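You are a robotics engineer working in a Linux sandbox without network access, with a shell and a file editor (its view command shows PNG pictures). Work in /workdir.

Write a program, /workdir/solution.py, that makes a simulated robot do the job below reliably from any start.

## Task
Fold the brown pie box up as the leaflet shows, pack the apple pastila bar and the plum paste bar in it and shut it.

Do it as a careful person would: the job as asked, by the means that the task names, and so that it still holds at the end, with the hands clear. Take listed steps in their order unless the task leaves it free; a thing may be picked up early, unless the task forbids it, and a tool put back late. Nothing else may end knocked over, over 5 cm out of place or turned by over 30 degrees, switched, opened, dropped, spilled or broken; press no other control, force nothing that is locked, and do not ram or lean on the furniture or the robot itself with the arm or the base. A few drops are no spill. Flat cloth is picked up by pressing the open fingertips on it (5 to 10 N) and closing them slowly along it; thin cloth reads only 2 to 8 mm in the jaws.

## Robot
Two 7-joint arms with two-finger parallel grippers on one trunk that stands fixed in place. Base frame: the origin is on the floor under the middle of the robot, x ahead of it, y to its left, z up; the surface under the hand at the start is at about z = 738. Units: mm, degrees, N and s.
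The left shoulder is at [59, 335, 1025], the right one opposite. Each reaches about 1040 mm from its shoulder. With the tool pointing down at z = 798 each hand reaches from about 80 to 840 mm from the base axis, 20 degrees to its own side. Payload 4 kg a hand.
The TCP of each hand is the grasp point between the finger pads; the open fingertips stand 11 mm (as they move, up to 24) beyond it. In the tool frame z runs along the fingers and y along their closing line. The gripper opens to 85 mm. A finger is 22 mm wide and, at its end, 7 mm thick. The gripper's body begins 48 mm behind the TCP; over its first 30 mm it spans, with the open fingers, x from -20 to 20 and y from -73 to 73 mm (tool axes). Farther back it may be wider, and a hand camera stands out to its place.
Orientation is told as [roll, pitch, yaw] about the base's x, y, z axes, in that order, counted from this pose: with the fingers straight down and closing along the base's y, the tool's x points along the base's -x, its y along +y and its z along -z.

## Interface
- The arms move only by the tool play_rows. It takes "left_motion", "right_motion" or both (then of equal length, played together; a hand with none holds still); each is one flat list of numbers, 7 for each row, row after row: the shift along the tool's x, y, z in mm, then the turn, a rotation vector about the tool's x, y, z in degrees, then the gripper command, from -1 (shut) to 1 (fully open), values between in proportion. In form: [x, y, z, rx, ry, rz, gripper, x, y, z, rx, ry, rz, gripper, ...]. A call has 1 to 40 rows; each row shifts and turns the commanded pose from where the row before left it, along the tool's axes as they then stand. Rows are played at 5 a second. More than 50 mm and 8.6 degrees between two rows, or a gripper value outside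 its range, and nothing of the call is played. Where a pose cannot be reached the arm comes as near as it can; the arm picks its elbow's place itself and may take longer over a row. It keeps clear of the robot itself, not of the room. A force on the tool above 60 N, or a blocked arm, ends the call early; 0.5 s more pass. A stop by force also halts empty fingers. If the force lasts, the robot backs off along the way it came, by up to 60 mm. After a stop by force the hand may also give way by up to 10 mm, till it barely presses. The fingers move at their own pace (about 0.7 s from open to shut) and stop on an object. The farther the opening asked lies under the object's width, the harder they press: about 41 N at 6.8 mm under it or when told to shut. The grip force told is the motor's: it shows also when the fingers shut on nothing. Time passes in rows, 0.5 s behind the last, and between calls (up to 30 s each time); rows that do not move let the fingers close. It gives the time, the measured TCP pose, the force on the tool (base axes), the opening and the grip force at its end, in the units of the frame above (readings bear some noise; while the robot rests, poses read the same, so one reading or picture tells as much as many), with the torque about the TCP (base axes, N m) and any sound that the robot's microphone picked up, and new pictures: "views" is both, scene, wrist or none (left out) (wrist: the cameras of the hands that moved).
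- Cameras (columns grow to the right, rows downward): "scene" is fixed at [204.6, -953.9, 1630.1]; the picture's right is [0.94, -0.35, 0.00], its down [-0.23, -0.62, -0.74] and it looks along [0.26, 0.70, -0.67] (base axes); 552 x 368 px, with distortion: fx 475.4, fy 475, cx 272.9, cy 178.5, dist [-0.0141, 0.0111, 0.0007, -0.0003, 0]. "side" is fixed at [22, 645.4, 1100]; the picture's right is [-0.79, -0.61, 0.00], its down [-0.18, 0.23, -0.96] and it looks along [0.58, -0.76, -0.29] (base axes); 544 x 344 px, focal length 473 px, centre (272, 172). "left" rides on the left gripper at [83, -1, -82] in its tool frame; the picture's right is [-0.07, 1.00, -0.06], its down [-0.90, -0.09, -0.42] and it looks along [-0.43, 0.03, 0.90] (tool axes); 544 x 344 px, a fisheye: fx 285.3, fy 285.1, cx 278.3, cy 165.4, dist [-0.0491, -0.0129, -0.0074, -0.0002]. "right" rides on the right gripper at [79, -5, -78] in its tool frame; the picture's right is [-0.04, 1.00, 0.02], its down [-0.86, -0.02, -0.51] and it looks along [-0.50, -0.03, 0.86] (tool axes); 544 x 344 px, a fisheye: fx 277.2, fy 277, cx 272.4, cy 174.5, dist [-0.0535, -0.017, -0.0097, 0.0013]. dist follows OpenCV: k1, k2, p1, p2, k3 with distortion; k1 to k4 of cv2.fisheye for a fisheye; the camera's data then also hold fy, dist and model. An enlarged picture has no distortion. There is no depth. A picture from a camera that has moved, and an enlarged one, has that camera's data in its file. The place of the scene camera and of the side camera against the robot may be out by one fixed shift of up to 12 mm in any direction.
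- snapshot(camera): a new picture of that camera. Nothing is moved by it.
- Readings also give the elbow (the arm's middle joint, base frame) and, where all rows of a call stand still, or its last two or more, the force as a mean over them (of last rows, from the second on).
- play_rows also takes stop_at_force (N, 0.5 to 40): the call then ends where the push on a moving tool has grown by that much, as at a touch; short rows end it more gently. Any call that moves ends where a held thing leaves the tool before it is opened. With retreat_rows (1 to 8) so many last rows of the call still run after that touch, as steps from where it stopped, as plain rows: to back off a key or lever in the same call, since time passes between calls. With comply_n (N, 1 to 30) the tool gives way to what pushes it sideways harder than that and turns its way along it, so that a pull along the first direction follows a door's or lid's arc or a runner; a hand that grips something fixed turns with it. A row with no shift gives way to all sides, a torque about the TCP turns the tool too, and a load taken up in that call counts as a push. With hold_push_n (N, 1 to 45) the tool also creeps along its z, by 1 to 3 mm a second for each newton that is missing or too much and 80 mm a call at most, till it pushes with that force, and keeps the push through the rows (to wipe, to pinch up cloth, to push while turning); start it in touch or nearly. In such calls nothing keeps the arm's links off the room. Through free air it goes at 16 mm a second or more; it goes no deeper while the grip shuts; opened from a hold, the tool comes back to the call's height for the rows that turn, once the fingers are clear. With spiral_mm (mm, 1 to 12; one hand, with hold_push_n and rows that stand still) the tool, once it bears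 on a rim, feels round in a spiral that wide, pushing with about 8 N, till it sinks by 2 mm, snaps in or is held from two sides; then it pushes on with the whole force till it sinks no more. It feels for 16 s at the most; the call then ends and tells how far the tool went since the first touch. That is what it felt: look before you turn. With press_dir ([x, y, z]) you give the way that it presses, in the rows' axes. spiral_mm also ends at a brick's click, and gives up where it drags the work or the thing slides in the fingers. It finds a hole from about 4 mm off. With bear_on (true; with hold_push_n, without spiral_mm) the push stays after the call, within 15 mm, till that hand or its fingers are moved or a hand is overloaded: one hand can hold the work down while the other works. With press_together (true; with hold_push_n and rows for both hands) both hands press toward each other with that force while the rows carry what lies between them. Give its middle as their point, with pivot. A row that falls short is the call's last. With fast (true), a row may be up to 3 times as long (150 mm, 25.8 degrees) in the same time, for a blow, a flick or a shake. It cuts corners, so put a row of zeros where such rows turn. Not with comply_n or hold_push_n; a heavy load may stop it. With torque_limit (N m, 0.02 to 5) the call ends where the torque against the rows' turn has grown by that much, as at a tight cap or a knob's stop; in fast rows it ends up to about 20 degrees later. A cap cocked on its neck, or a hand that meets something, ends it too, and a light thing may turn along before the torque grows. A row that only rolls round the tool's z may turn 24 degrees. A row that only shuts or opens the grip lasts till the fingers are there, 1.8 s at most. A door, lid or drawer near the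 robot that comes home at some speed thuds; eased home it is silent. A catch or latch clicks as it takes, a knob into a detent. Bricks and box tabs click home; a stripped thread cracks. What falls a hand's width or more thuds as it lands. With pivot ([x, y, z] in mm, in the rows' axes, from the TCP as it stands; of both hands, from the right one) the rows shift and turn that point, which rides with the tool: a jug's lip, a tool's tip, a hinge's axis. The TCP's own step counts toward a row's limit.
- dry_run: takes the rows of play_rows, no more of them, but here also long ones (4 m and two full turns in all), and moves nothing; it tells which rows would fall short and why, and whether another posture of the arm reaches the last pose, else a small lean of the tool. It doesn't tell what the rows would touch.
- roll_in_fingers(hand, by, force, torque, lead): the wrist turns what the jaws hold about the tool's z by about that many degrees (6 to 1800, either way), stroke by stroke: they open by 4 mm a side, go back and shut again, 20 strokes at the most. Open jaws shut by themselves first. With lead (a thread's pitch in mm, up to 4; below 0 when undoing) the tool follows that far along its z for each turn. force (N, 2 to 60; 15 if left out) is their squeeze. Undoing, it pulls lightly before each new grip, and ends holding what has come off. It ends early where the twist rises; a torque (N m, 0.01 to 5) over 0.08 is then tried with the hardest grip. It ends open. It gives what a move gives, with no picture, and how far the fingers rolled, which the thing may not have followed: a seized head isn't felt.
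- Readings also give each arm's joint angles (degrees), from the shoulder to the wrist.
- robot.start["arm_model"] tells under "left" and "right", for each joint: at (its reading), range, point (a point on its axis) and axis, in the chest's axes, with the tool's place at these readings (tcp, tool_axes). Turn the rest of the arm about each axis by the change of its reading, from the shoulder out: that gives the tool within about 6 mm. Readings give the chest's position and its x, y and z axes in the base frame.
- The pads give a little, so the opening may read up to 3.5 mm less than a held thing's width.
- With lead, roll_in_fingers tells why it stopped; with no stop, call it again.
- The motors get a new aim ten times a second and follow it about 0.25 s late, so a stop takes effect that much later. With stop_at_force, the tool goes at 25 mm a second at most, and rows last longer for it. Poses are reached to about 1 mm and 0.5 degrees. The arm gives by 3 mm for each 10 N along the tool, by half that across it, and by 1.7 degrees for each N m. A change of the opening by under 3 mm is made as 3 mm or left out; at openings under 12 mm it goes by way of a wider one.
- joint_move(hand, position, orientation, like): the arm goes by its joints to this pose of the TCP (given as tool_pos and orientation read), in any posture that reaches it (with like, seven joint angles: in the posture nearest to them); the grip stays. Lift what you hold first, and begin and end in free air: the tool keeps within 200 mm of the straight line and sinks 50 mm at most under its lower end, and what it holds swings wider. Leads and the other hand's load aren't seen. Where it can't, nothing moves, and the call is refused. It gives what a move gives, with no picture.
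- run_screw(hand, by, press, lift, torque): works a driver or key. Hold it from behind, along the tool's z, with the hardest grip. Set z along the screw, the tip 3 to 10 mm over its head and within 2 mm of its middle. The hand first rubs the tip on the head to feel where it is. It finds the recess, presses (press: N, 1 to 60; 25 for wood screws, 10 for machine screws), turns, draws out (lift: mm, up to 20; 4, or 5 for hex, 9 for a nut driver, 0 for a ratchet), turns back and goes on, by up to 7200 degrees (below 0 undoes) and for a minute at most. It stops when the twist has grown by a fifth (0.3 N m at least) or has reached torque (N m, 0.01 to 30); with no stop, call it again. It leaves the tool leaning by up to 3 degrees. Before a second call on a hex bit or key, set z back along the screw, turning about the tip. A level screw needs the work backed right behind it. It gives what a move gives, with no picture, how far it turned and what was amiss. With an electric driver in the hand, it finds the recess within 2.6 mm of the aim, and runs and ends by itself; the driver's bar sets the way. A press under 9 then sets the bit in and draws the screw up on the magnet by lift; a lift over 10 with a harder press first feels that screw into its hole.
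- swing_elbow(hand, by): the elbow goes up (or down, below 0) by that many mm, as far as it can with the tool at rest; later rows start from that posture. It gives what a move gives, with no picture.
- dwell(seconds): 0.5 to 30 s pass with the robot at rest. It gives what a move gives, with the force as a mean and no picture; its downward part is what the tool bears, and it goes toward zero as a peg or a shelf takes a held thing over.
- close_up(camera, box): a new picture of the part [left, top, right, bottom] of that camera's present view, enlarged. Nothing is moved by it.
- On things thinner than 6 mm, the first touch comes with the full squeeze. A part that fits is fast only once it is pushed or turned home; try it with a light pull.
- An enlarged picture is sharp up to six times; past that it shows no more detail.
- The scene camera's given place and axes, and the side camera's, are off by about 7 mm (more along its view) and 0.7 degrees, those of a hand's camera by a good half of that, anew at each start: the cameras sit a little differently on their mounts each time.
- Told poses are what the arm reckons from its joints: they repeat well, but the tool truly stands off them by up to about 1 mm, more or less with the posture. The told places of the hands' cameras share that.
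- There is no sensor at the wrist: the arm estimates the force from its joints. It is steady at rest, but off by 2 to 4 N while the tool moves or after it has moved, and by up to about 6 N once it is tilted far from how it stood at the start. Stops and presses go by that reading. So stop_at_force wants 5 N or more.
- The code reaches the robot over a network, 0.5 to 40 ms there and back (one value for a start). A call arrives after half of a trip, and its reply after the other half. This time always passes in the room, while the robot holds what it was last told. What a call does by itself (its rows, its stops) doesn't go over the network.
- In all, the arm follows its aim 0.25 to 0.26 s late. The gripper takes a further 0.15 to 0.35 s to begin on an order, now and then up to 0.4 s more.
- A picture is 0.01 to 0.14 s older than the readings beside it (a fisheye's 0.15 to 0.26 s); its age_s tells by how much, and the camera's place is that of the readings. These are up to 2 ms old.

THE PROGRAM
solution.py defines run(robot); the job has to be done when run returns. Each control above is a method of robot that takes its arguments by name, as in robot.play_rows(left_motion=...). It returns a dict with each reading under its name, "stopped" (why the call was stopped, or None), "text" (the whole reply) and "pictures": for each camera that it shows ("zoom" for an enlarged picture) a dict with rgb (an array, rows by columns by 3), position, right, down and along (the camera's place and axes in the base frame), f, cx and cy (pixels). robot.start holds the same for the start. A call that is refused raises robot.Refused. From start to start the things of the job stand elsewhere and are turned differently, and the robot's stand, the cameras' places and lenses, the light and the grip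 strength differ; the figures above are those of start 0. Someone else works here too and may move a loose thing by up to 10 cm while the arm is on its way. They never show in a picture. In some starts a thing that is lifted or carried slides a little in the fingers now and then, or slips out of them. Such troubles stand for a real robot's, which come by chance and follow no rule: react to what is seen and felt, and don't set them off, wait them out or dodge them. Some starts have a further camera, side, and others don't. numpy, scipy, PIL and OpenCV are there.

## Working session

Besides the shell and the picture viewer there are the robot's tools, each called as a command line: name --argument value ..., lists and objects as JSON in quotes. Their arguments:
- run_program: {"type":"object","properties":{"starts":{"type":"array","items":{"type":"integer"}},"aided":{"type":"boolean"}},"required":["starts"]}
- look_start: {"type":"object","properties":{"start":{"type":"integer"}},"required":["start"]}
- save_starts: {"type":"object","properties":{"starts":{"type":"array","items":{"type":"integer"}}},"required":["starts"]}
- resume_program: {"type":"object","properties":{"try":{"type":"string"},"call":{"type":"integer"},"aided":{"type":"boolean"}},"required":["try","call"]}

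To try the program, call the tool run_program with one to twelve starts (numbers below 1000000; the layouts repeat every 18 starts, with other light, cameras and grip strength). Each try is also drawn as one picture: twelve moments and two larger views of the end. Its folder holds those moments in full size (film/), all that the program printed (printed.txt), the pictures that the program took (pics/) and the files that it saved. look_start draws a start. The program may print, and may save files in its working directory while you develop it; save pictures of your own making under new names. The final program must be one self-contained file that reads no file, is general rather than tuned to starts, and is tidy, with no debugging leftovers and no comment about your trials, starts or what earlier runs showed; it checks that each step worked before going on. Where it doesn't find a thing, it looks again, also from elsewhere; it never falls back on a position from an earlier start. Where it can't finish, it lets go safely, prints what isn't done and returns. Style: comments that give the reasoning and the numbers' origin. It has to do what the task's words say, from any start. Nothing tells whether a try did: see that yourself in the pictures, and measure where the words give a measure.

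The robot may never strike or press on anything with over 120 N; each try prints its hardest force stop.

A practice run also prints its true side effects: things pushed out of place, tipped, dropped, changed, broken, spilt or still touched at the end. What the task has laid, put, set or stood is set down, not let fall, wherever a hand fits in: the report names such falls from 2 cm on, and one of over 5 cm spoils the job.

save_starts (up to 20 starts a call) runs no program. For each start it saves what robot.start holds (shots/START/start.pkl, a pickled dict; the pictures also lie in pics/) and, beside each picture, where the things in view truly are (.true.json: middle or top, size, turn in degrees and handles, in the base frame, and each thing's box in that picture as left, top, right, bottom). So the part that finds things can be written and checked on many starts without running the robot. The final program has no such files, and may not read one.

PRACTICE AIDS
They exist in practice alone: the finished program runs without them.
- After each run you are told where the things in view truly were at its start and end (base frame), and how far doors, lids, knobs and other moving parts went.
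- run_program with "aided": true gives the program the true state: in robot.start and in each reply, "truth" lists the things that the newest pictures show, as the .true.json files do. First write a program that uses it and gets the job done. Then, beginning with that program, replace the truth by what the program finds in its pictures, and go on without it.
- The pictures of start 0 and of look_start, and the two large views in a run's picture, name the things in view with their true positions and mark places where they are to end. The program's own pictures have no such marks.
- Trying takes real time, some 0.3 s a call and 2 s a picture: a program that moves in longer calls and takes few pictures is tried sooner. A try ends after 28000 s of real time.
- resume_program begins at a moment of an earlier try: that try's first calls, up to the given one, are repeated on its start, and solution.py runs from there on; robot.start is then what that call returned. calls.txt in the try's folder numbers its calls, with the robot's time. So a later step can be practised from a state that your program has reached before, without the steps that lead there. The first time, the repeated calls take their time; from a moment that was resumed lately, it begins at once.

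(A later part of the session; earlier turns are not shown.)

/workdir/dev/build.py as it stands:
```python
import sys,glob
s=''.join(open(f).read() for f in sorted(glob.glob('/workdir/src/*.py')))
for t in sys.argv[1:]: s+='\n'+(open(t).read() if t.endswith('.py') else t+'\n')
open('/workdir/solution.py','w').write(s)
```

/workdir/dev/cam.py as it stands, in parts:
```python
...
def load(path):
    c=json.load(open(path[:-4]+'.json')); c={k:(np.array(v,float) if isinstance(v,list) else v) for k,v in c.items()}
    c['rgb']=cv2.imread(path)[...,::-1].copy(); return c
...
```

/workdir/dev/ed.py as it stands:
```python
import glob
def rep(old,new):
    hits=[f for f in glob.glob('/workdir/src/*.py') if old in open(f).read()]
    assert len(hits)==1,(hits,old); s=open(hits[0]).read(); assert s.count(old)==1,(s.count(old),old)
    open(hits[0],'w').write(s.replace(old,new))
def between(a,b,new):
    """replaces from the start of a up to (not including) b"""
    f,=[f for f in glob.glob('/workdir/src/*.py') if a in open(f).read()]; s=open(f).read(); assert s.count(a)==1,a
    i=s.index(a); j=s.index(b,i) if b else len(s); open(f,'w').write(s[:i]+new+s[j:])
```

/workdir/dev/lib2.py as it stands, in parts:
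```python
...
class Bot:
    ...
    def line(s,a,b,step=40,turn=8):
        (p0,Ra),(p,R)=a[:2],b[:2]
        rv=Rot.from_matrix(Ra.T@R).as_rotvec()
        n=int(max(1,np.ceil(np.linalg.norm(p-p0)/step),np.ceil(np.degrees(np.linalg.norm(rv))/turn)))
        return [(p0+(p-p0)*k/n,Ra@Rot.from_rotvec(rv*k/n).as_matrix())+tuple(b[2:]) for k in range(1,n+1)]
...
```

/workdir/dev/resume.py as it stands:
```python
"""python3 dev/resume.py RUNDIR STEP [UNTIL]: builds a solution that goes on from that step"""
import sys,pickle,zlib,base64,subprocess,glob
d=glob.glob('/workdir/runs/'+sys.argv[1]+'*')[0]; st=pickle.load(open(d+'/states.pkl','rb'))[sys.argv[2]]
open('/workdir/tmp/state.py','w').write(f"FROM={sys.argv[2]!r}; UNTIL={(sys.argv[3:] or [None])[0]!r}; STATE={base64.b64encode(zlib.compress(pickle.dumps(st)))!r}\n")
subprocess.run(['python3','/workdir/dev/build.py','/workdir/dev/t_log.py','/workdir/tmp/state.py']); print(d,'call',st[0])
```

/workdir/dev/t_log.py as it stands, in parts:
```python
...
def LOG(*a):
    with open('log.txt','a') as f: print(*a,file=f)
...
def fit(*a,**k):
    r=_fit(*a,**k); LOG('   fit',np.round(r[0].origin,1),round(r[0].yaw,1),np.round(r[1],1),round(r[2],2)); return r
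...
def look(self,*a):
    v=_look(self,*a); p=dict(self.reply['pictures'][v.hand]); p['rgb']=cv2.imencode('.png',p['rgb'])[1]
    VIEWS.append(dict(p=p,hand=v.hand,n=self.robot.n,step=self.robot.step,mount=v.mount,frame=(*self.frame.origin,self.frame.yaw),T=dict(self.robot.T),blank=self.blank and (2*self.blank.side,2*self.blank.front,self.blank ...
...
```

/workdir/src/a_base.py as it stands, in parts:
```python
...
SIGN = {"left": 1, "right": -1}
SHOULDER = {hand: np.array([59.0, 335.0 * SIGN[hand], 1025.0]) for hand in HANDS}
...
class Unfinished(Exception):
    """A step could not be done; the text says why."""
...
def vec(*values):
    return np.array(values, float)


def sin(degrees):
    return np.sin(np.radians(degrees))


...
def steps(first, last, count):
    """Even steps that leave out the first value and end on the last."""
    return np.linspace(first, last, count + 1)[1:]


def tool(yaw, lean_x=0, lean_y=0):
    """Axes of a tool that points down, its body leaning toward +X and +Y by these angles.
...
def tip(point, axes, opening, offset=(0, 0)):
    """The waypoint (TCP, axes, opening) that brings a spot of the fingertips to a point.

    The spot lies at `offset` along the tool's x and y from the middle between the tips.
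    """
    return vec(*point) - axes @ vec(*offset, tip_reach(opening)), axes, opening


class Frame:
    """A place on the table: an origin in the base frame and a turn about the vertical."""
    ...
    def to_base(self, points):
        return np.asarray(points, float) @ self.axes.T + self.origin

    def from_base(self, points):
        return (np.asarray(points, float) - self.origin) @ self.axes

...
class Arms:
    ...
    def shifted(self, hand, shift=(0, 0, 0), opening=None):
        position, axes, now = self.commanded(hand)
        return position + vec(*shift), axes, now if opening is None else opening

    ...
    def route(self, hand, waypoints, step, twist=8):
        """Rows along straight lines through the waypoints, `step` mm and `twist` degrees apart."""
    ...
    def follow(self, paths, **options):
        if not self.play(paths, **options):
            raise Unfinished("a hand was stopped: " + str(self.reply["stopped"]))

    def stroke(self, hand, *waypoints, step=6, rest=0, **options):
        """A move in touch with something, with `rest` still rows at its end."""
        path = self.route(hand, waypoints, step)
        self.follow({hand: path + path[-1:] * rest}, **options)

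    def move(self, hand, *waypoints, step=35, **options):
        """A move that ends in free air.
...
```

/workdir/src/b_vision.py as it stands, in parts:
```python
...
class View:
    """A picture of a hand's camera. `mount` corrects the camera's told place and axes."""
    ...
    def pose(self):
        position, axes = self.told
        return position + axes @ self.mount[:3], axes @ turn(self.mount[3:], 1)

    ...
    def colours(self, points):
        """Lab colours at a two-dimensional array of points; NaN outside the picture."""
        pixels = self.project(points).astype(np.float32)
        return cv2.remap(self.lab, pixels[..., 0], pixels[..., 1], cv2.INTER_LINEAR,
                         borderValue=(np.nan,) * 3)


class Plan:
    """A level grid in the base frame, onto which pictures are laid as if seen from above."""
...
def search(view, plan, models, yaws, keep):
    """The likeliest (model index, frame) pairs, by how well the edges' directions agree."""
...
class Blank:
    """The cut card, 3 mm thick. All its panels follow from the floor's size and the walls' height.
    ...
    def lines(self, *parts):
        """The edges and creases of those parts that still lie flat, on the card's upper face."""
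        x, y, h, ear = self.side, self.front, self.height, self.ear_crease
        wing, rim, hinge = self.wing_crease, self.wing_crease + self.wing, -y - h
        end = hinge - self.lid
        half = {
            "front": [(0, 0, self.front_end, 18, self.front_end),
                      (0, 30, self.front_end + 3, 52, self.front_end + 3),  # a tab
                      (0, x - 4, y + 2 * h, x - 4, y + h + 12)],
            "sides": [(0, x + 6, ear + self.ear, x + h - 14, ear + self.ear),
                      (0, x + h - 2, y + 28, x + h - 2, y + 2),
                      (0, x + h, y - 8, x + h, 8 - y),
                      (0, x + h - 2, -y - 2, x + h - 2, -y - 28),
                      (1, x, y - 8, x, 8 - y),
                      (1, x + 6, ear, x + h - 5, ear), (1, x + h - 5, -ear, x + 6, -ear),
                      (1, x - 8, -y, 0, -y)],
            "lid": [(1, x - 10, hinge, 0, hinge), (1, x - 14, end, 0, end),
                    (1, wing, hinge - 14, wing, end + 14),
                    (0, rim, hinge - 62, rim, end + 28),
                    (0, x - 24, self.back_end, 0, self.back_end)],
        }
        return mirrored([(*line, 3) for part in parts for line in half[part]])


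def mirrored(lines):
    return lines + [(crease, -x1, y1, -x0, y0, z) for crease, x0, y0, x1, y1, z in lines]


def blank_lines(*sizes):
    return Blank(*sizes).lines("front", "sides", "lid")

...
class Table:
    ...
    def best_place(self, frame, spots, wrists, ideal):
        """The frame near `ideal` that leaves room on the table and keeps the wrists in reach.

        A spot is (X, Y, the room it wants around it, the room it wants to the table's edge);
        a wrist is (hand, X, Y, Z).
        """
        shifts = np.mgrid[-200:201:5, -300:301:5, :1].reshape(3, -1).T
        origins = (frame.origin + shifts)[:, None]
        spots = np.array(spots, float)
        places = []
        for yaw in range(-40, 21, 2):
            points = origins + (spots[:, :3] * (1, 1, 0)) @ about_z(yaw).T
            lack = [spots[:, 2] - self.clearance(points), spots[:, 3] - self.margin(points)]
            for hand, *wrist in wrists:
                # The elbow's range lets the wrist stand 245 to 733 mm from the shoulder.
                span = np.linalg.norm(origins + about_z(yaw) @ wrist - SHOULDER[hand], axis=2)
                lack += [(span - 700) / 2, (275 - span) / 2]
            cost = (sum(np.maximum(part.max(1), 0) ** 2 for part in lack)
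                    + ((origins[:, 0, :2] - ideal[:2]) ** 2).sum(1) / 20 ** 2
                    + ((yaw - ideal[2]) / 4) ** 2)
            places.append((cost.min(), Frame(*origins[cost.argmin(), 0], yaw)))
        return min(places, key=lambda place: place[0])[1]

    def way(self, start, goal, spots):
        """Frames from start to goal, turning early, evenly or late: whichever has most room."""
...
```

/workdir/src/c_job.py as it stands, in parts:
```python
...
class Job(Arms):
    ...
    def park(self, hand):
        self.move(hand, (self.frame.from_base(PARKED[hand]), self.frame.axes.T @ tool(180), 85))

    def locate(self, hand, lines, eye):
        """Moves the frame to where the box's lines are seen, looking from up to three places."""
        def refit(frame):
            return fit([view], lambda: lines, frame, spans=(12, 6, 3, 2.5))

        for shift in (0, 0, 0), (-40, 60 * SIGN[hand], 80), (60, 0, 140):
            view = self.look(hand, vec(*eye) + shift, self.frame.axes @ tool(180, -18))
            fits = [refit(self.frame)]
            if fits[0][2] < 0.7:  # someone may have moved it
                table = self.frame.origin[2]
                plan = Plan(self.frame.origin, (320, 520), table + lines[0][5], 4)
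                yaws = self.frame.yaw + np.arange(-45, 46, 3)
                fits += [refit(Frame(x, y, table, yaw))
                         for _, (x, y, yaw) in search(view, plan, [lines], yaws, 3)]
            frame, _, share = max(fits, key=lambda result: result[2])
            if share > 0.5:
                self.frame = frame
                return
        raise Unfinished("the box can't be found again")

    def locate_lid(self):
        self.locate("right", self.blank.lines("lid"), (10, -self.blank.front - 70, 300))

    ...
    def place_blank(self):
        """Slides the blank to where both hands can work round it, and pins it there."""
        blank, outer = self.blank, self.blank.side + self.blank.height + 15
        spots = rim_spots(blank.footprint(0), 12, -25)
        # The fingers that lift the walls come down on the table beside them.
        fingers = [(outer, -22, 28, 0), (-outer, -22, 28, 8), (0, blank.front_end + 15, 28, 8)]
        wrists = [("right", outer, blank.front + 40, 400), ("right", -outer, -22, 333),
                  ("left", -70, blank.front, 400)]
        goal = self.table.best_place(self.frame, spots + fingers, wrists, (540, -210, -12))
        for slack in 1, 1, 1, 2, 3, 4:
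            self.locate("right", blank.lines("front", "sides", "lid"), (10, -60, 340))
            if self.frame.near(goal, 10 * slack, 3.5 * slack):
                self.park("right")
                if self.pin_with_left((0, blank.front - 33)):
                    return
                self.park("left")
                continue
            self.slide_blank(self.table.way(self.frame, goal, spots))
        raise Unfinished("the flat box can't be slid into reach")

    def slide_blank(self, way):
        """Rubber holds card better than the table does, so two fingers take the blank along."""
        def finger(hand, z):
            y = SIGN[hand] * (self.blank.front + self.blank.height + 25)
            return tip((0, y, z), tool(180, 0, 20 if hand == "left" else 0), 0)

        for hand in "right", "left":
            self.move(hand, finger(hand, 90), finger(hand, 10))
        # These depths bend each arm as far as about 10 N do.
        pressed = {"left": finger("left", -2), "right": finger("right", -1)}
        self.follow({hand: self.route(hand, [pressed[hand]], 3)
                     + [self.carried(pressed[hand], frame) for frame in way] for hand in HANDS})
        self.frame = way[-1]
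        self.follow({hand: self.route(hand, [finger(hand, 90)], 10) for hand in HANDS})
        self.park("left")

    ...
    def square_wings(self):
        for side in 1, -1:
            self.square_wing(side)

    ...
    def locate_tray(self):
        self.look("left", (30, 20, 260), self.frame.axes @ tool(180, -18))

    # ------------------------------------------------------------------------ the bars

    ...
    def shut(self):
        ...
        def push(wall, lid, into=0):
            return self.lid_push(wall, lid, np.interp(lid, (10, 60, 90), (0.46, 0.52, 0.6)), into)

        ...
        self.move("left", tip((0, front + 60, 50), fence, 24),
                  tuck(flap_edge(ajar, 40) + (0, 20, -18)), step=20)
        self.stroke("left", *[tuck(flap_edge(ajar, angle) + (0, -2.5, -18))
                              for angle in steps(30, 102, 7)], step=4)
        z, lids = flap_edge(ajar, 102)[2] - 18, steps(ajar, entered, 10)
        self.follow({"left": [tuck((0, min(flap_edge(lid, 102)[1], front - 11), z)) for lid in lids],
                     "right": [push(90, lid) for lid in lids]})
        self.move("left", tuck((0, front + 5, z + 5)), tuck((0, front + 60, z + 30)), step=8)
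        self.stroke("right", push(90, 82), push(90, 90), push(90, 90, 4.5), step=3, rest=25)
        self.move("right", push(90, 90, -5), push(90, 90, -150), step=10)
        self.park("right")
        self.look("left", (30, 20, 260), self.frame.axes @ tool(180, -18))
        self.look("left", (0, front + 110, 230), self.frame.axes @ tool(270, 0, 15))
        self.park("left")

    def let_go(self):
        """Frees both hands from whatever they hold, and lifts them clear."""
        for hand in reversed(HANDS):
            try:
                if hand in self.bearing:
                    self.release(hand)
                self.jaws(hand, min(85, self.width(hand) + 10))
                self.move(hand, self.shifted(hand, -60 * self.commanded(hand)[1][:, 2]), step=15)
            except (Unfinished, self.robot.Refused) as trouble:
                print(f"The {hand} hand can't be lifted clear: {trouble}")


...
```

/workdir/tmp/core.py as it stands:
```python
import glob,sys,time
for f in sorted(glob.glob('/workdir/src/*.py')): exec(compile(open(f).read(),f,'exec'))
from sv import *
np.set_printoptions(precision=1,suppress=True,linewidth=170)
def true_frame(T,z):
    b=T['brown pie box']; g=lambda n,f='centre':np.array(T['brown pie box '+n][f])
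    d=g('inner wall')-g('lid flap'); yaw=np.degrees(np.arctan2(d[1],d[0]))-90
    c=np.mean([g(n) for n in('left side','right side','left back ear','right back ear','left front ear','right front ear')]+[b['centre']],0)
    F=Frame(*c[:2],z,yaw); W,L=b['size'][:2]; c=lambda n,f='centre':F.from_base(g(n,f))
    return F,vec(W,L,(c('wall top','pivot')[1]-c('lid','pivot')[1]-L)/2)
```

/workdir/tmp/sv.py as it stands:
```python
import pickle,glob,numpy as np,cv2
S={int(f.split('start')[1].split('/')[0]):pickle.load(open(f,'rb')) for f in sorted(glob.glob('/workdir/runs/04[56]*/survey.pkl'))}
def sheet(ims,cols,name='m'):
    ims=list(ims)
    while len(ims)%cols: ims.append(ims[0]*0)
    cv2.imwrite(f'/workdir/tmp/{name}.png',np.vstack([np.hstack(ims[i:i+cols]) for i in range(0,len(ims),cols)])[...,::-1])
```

```bash
cd /workdir && PYTHONPATH=dev python3 - <<'E'
from ed import *
between('        stand = self.blank.wing + 5','    def square_wings(self):','''        stand = max(55, self.blank.wing + 5)  # for the inner finger, beyond the wing's sweep
        widest = 84.5 - stand

        def astride(out, rise, aside=0):
            """The outer fingertip goes over the crease in an arch 27 mm high."""
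            up = np.interp(out, (-34, -30, -24, -15, -4, 8, 20, widest),
                           (3, 12, 19, 25, 27, 25, 18, 9))
            opening = min(85, np.hypot(stand + out, up))
            lean = np.degrees(np.arctan2(up, stand + out))
            return tip(crease + (side * (aside - stand), 0, rise + 4 * sin(lean)),
                       tool(90, -side * lean), opening, (0, side * opening / 2))

        self.move("right", astride(widest, 80, 9))
        self.stroke("right", astride(widest, 9, 9), step=15)
        # The arm gives by about 1 mm for 2 N, so the inner finger presses with 20 to 30 N.
        self.stroke("right", astride(widest, 7), astride(widest, -11), rest=1)
        self.stroke("right", *[astride(*spot) for spot in steps((widest, -13), (-34, -17), 17)],
                    rest=6)
        self.stroke("right", *[astride(out, rise) for out, rise in (
            (-30, -6), (-22, 0), (-14, 3), (-6, 3), (2, 3), (10, 3), (18, 3))])
        self.move("right", self.shifted("right", (0, 0, 70)))

''')
E
python3 dev/resume.py 051_start9 square_wings; cd tmp; python3 - <<'E'
from core import *
import json
for k in range(18):
    T={}
    for f in glob.glob(f'/workdir/shots/{k}/pics/*.true.json'):
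        d=json.load(open(f)); d=d if isinstance(d,list) else d.get('things',d)
        for t in d: T[t['name']]=t
    try: F,s=true_frame(T,738); print(k,s,end='; ')
    except Exception as e: print(k,'?',end='; ')
E
```

```text
/workdir/runs/051_start9 call 152
0 ?; 1 ?; 2 ?; 3 ?; 4 ?; 5 ?; 6 ?; 7 ?; 8 ?; 9 ?; 10 ?; 11 ?; 12 ?; 13 ?; 14 ?; 15 ?; 16 ?; 17 ?; 
```

resume_program --try "051_start9" --call 152 --aided true

```text
start 9: the program ran to its end; ended at 675 s after 77 calls; force stops 0; side effects: none; picture: runs/054_start9/film.png
truly, at the start (base frame, mm): brown pie box middle [623.0, -236.0, 747.0], turned 172.0 degrees; apple pastila bar middle [591.0, 150.0, 764.0], turned 125.0 degrees; brown pie box inside top [623.0, -237.0, 748.0], turned 172.0 degrees; plum paste bar middle [558.0, 79.0, 764.0], turned -57.0 degrees; brown pie box right back ear middle [505.0, -315.0, 747.0], turned to 0.0 degrees (shut 90.0, open 0.0); brown pie box right lid wing middle [502.0, -410.0, 747.0], turned to 0.0 degrees (shut 90.0, open 0.0); brown pie box back wall middle [610.0, -331.0, 747.0], turned to -0.0 degrees (shut 90.0, open 0.0); brown pie box lid middle [597.0, -421.0, 747.0], turned to 0.0 degrees (shut 90.0, open 0.0); brown pie box right side middle [519.0, -221.0, 747.0], turned to -0.0 degrees (shut 90.0, open 0.0); brown pie box lid flap middle [585.0, -506.0, 747.0], turned to 0.0 degrees (shut 90.0, open 0.0); brown pie box left back ear middle [714.0, -345.0, 747.0], turned to 0.0 degrees (shut 90.0, open 0.0); brown pie box left lid wing middle [691.0, -437.0, 747.0], turned to 0.0 degrees (shut 90.0, open 0.0); brown pie box right front ear middle [533.0, -122.0, 747.0], turned to -0.0 degrees (shut 90.0, open 0.0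); brown pie box left side middle [728.0, -251.0, 747.0], turned to -0.0 degrees (shut 90.0, open 0.0); brown pie box front wall middle [637.0, -141.0, 747.0], turned to -0.0 degrees (shut 90.0, open 0.0); brown pie box wall top middle [641.0, -113.0, 747.0], turned to -0.0 degrees (shut 90.0, open 0.0)
truly, at the end (base frame, mm): brown pie box middle [554.0, -167.0, 747.0], turned 168.0 degrees; apple pastila bar middle [565.0, -134.0, 759.0], turned 168.0 degrees; brown pie box inside top [553.0, -168.0, 748.0], turned 168.0 degrees; plum paste bar middle [551.0, -194.0, 759.0], turned -12.0 degrees; brown pie box right back ear middle [486.0, -223.0, 771.0], turned to 89.4 degrees (shut 90.0, open 0.0); brown pie box back wall middle [539.0, -238.0, 771.0], turned to 87.6 degrees (shut 90.0, open 0.0); orange t-shirt middle [645.0, -697.0, 777.0], its own corners (two of the hem, then the upper outer ends) [[652.0, -776.0, 747.0], [641.0, -704.0, 746.0], [742.0, -645.0, 746.0], [570.0, -754.0, 746.0]], the middle of its top edge [665.0, -613.0, 750.0], 21% lying open; brown pie box lid middle [552.0, -174.0, 791.0], turned to 95.1 degrees (shut 90.0, open 0.0); sweets board middle [577.0, 118.0, 751.0], turned 48.0 degrees; brown pie box right lid wing middle [478.0, -156.0, 773.0], turned to 93.9 degrees (shut 90.0, open 0.0); brown pie box right side middle [474.0, -150.0, 771.0], turned to 89.8 degrees (shut 90.0, open 0.0); brown pie box left lid wing middle [627.0, -187.0, 773.0], turned to 93.1 degrees (shut 90.0, open 0.0); brown pie box left side middle [634.0, -183.0, 771.0], turned to 89.8 degrees (shut 90.0, open 0.0)
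truly, parts that move: brown pie box right back ear turns from 90 (shut) to 0 (open) degrees: 0 at the start, 0 to 90.1 on the way, 89.4 at the end; brown pie box right lid wing turns from 90 (shut) to 0 (open) degrees: 0 at the start, 0 to 168.3 on the way, 93.9 at the end; brown pie box back wall turns from 90 (shut) to 0 (open) degrees: -0 at the start, -0 to 90.5 on the way, 87.6 at the end; brown pie box lid turns from 90 (shut) to 0 (open) degrees: 0 at the start, -2.2 to 95.1 on the way, 95.1 at the end; brown pie box right side turns from 90 (shut) to 0 (open) degrees: -0 at the start, -0 to 89.8 on the way, 89.8 at the end; brown pie box lid flap turns from 90 (shut) to 0 (open) degrees: 0 at the start, 0 to 104.5 on the way, 84.5 at the end; brown pie box left back ear turns from 90 (shut) to 0 (open) degrees: 0 at the start, 0 to 90.1 on the way, 89.4 at the end; brown pie box left lid wing turns from 90 (shut) to 0 (open) degrees: 0 at the start, 0 to 164.9 on the way, 93.1 at the end
ns90 fs90 nfe90 ffe90 nbe87 fbe87 fw90 wt94 iw87 nw94 fwg93 flap54; bw42 lid7; bw88 lid95 flap84; DONE
```

```bash
cd /workdir && sed -n -e '/== square_wings/,/== raise_back/p' -e '/== shut/,$p' runs/054_start9/log.txt | cut -c1-200
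```

```text
== square_wings
153 square_wing+19 | r p[73 -205 89] e[-0 -0 1] F[-0 -1 1] g85.1/0 | ns=90 fs=90 nfe=90 ffe=90 nbe=87 fbe=87 fw=90 wt=94 iw=87 lid=-2 nw=56 fwg=56 flap=54
154 square_wing+20 | r p[73 -205 17] e[-0 -0 0] F[1 1 1] g85.1/0 | bw=5
155 square_wing+22 | r p[61 -204 5] e[-3 1 7] F[-7 -1 17] g86.4/2 | bw=0 lid=0
156 square_wing+23 | r p[40 -206 5] e[7 -1 16] F[-2 -3 27] g21.2/4 | fwg=165 brown[-3 -2 2 -1 0]
157 square_wing+25 | r p[58 -205 17] e[-1 0 0] F[-1 -0 -0] g75.2/0 | bw=2 lid=-2 fwg=93 brown[-0 -1 2 -0 0]
158 square_wing+27 | r p[58 -205 87] e[-0 -1 1] F[0 1 -2] g75.2/0 |
159 square_wing+19 | r p[-73 -204 88] e[0 1 -0] F[0 -0 1] g85.1/0 |
160 square_wing+20 | r p[-73 -205 17] e[-0 0 0] F[-2 -1 2] g85.1/0 | bw=4
161 square_wing+22 | r p[-59 -205 4] e[4 0 6] F[2 -1 15] g86.8/2 | bw=0 lid=0 nw=58
162 square_wing+23 | r p[-37 -204 3] e[-5 1 15] F[-14 -1 37] g25.2/15 | nw=168 brown[3 0 2 2 0]
163 square_wing+25 | r p[-59 -204 17] e[-0 0 1] F[-1 -1 1] g75.2/0 | bw=2 lid=-2 nw=94 brown[-0 -1 2 1 0]
164 square_wing+27 | r p[-58 -205 87] e[-0 -0 1] F[-2 -2 1] g75.2/0 |
== raise_back
== shut
214 locate_tray+1 | l p[-18 21 149] e[-0 1 0] F[1 0 0] g85.1/0 |
215 shut+6 | l p[1 92 20] e[1 -0 0] F[2 -0 -1] g60.5/0 |
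216 shut+8 | l p[0 81 20] e[1 -0 0] F[1 0 -0] g60.5/0 |
217 shut+22 | r p[-0 -175 39] e[-0 0 -0] F[1 -2 -2] g0.0/26 |
218 shut+24 | r p[-0 -27 92] e[-0 1 1] F[-1 -6 -1] g0.0/22 | nbe=90 fbe=90 bw=90 lid=47 brown[-1 1 2 -0 0] plum [2 -25 14 -0 0]
219 shut+24 | r p[1 2 89] e[1 1 -0] F[0 -4 -1] g0.0/22 | lid=62
220 shut+26 | l p[0 119 83] e[0 -0 -0] F[1 0 0] g24.5/0 |
221 shut+28 | l p[1 72 54] e[1 3 2] F[-1 6 3] g23.9/0 | flap=96
222 shut+31 | l p[1 73 54] e[1 1 2] F[-1 3 3] g24.5/0 | r p[2 12 73] e[1 -2 2] F[1 -5 4] g0.0/22 | lid=77 flap=104 apple[4 36 14 -0 0]
223 shut+33 | l p[-0 143 82] e[-0 1 0] F[1 -2 -0] g24.5/0 | flap=97
224 shut+34 | r p[1 20 54] e[0 1 1] F[1 -2 -1] g0.0/22 | bw=88 lid=95 flap=84
225 shut+35 | r p[0 18 207] e[0 -1 -0] F[-0 1 -4] g0.0/26 |
226 park+1 | r p[-58 -330 275] e[1 -0 1] F[-2 -0 0] g84.8/0 |
227 shut+37 | l p[-18 20 149] e[-0 0 -0] F[-0 0 -0] g85.1/0 |
228 shut+38 | l p[1 81 163] e[1 0 0] F[-1 0 -1] g85.1/0 |
229 park+1 | l p[-232 513 274] e[-0 -0 -0] F[-0 -0 -0] g85.1/0 |
```

View /workdir/runs/054_start9/film.png

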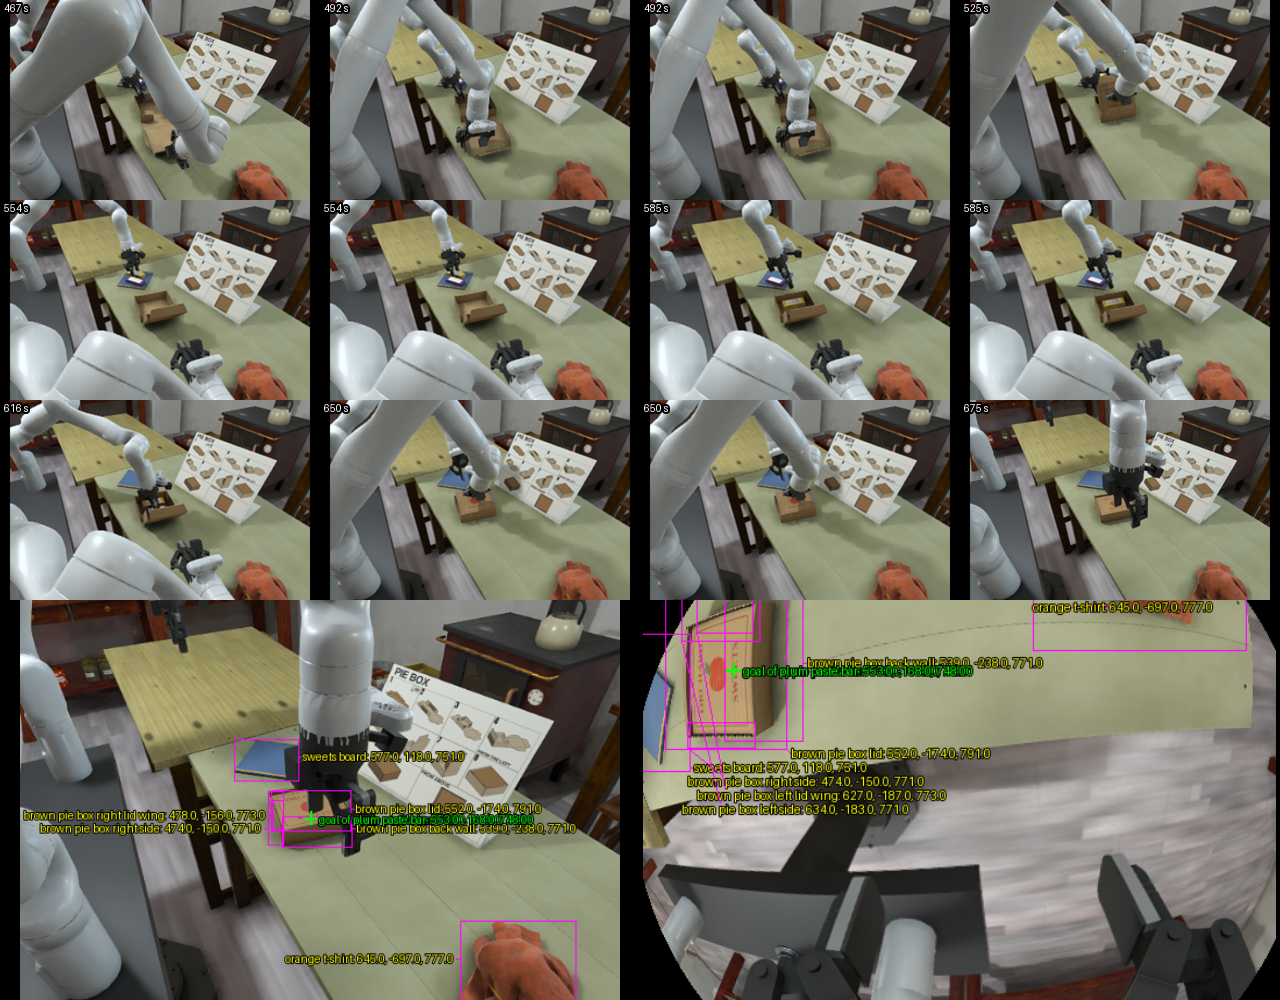

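```bash
cd /workdir; cat >> tmp/core.py <<'E'

def load_views(run):
    out=pickle.load(open(glob.glob(f'/workdir/runs/{run}*')[0]+'/views.pkl','rb'))
    for d in out:
        d['p']['rgb']=cv2.imdecode(d['p']['rgb'],1); d['view']=View(d['p'],d['hand'],d['mount']); d['frame']=Frame(*d['frame'])
    return out
E
cd tmp && python3 - <<'E'
from core import *
V=load_views('054_start9'); print([(d['n'],d['step']) for d in V])
sheet([V[i]['p']['rgb'] for i in (0,6,7,8)],2)
print({k:v for k,v in V[6]['T'].items() if k in('brown pie box','brown pie box inside','brown pie box wall top','brown pie box left side','brown pie box left back ear')})
E
```

```text
[(174, 'pack_apple_bar'), (175, 'pack_apple_bar'), (176, 'pack_apple_bar'), (196, 'pack_plum_bar'), (197, 'pack_plum_bar'), (198, 'pack_plum_bar'), (214, 'shut'), (227, 'shut'), (228, 'shut')]
{'brown pie box': {'name': 'brown pie box', 'centre': [553.0, -169.0, 747.0], 'size': [163.0, 144.0, 3.0], 'yaw': 168.0, 'tilt': 0, 'foot_top_z': [745.0, 748.0]}, 'brown pie box inside': {'name': 'brown pie box inside', 'top': [552.0, -171.0, 748.0], 'size': [136.0, 107.0], 'yaw': 168.0}, 'brown pie box wall top': {'name': 'brown pie box wall top', 'centre': [567.0, -102.0, 795.0], 'moves': 'turns', 'axis': [0.98, -0.2, 0.0], 'pivot': [567.0, -98.0, 795.0], 'now': 92.1, 'shut_open': [90.0, 0.0]}, 'brown pie box left side': {'name': 'brown pie box left side', 'centre': [633.0, -186.0, 771.0], 'moves': 'turns', 'axis': [-0.2, -0.98, 0.0], 'pivot': [633.0, -186.0, 747.0], 'now': 89.8, 'shut_open': [90.0, 0.0]}, 'brown pie box left back ear': {'name': 'brown pie box left back ear', 'centre': [592.0, -249.0, 771.0], 'handles': [[572.0, -246.0, 762.0]], 'moves': 'turns', 'axis': [0.0, 0.0, -1.0], 'pivot': [619.0, -253.0, 771.0], 'now': 87.0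, 'shut_open': [90.0, 0.0]}}
```

View /workdir/tmp/m.png

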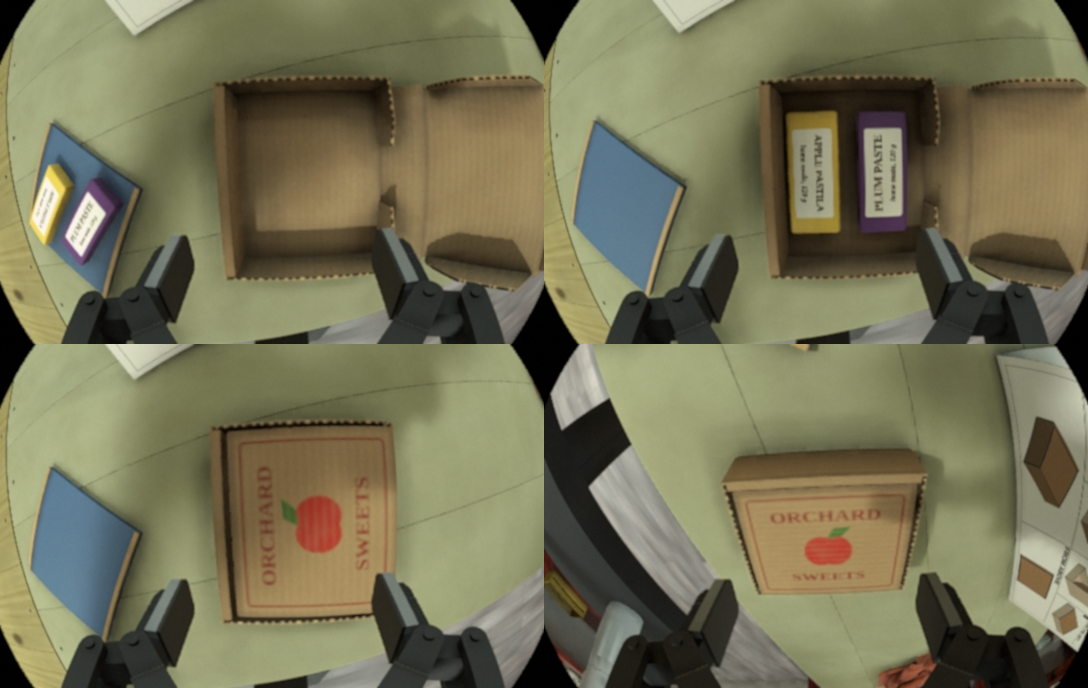

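```bash
cd /workdir/tmp && python3 - <<'E'
from core import *
V=load_views('054_start9'); ims=[]
for i in (0,6,7):
    d=V[i]; B=Blank(*d['blank']); F=d['frame']; print(d['blank'])
    g=np.mgrid[110:-110:-0.4,110:-110:-0.4]; P=np.dstack([g[0],g[1],np.full(g[0].shape,B.height+1.5)])
    im=(cv2.cvtColor(np.nan_to_num(d['view'].colours(F.to_base(P))),cv2.COLOR_Lab2RGB)*255*1.3).clip(0,255).astype(np.uint8)
    px=lambda x,y:(int((110-y)/.4),int((110-x)/.4))
    for s in(1,-1):
        for y in(-50,0,50): cv2.line(im,px(s*(B.side+1.5),y-3),px(s*(B.side+1.5),y+3),(255,0,0))
        for y in(B.front+1.5,B.front-8.5,-B.front+2): cv2.line(im,px(s*40,y),px(s*46,y),(255,0,0))
    ims.append(im)
sheet(ims,3)
E
```

```text
(np.float64(162.5855690988318), np.float64(143.5005017085843), np.float64(48.223737240481675))
(np.float64(162.5855690988318), np.float64(143.5005017085843), np.float64(48.223737240481675))
(np.float64(162.5855690988318), np.float64(143.5005017085843), np.float64(48.223737240481675))
```

View /workdir/tmp/m.png

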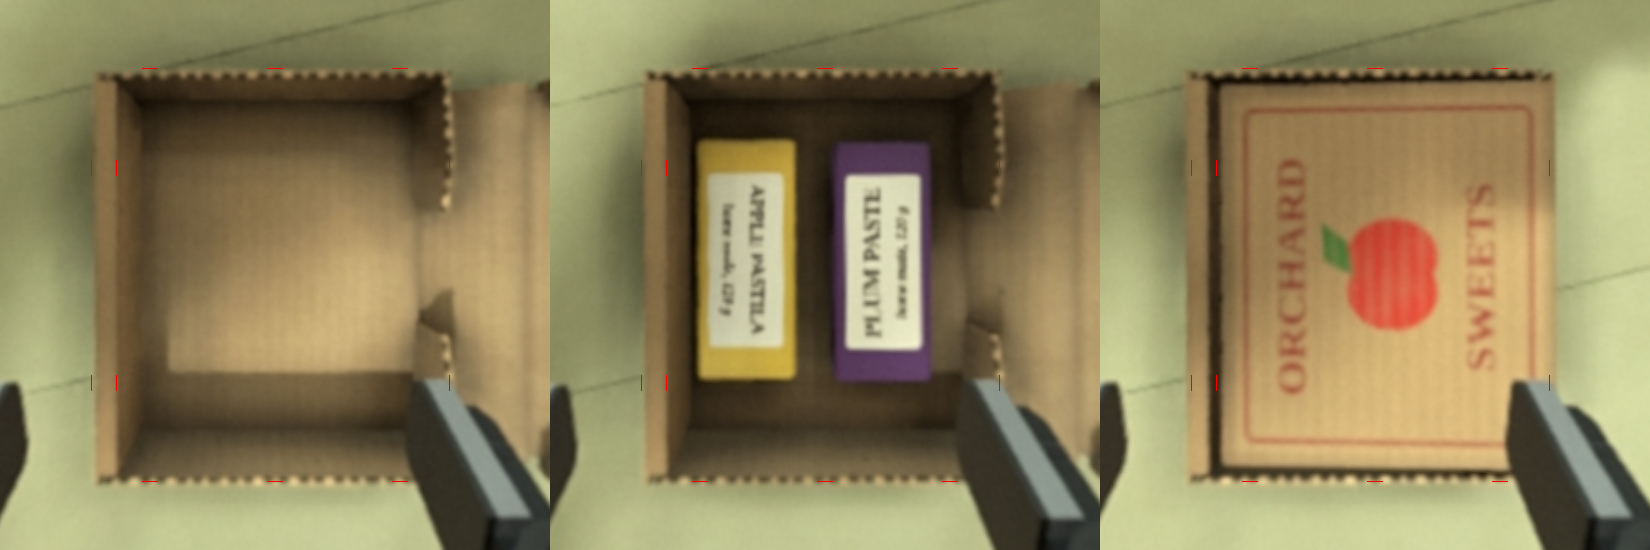

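```bash
cd /workdir && PYTHONPATH=dev python3 - <<'E'
from ed import *
rep('''        return mirrored([(*line, 3) for part in parts for line in half[part]])
''','''        return mirrored([(*line, 3) for part in parts for line in half[part]])

    def rim(self):
        """The upper edges of the folded tray: side walls, back ears and the doubled front wall."""
        x, y, ear = self.side, self.front, self.ear_crease
        half = [(x, y - 12, x, 8 - y), (x - 5, -ear, x - 33, -ear - 1),
                (0, y + 0.5, x - 8, y + 0.5), (0, y - 8.5, x - 8, y - 8.5)]
        return mirrored([(0, *line, self.height + 1.5) for line in half])
''')
between('''        def refit(frame):''','''    def locate_lid(self):''','''        def refit(frame):
            return [fit([view], lambda: lines, frame, spans=spans)
                    for spans in ((4, 2.5), (12, 6, 3, 2.5))]

        for shift in (0, 0, 0), (-40, 30 * SIGN[hand], 80), (40, 0, 140):
            view = self.look(hand, vec(*eye) + shift, self.frame.axes @ tool(180, -18))
            fits = refit(self.frame)
            if max(share for _, _, share in fits) < 0.75:  # someone may have moved it
                table = self.frame.origin[2]
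                plan = Plan(self.frame.origin, (320, 520), table + lines[0][5], 3)
                yaws = self.frame.yaw + np.arange(-44, 45, 2)
                for _, (x, y, yaw) in search(view, plan, [lines], yaws, 4):
                    fits += refit(Frame(x, y, table, yaw))
            frame, _, share = max(fits, key=lambda result: result[2])
            if share > 0.5:
                self.frame = frame
                return view
        raise Unfinished("the box can't be found again")

''')
rep('''        self.look("left", (30, 20, 260), self.frame.axes @ tool(180, -18))

    # ---''','''        return self.locate("left", self.blank.rim(), (0, 20, 270))

    # ---''')
between('''        def finger(hand, z):''','''        self.follow({hand: self.route(hand, [pressed[hand]], 3)''','''        def finger(hand, z):
            """Each hand leans toward its shoulder, and so stands on a corner of its fingertips."""
            y = SIGN[hand] * self.blank.front + (20 if hand == "left" else -130)
            lean = way[len(way) // 2].from_base(SHOULDER[hand])[:2] - (0, y)
            axes = tool(180, *lean * (22 if hand == "left" else 12) / np.linalg.norm(lean))
            return tip((0, y, z + abs(axes[2, :2]) @ (8, 5)), axes, 0)

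        for hand in "right", "left":
            self.move(hand, finger(hand, 90), finger(hand, 8))
        # These depths bend each arm as far as about 10 N do.
        pressed = {"left": finger("left", -4), "right": finger("right", -1)}
''')
rep('''        wrists = [("right", outer, blank.front + 40, 400), ("right", -outer, -22, 333),
                  ("left", -70, blank.front, 400)]
''','''        wrists = [("right", blank.side + 55, blank.front + 35, 410), ("right", outer, -22, 433),
                  ("right", -outer, -22, 333), ("left", -70, blank.front, 400),
                  ("left", 20, blank.front_end + 145, 365)]
''')
rep("lack += [(span - 700) / 2, (275 - span) / 2]","lack += [(span - 695) / 2, (span - 720) * 4, (275 - span) / 2, (255 - span) * 4]")
between('''        self.stroke("right", push(90, 82), push(90, 90), push(90, 90, 4.5), step=3, rest=25)''','''    def let_go(self):''','''        self.stroke("right", push(90, 82), step=3)
        # Held down for some seconds, the lid's crease loses most of its spring.
        for depth in 1.5, 3, 4.5:
            self.stroke("right", push(90, 90), push(90, 90, depth), step=3, rest=30)
            self.move("right", push(90, 90, -5), push(90, 90, -150), step=10)
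            self.park("right")
            self.robot.dwell(seconds=3)
            gap = self.lid_gap()
            self.park("left")
            if gap < 3:
                return
            self.move("right", push(90, 90, -150), push(90, 90, -min(gap, 80) - 15))
        raise Unfinished("the lid doesn't stay down")

    def lid_gap(self):
        """How far the lid's middle stands over the rim, by the parallax of its red apple."""
        views = [self.locate_tray(),
                 self.look("left", (-60, 110, 270), self.frame.axes @ tool(180, -24))]
        top = self.frame.origin[2] + self.blank.height + 3
        plan = Plan(self.frame.origin, (90, 90), top, 1)
        apples = [plan.points[view.colours(plan.points)[..., 1] > 32] for view in views]
        if min(map(len, apples)) < 300:
            return np.inf
        eyes = [view.pose()[0] for view in views]
        rays = [np.median(apple, 0) - eye for apple, eye in zip(apples, eyes)]
        parts = np.linalg.lstsq(np.c_[rays[0], -rays[1]], eyes[1] - eyes[0], rcond=None)[0]
        return (eyes[0] + parts[0] * rays[0])[2] - top

''')
E
cat >> dev/t_log.py <<'E'
_gap=Job.lid_gap
def lid_gap(self):
    g=_gap(self); LOG('   gap',g); print('gap',round(g,1),end='; '); return g
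Job.lid_gap=lid_gap
E
python3 dev/build.py dev/t_log.py
```

```text
(no output)
```

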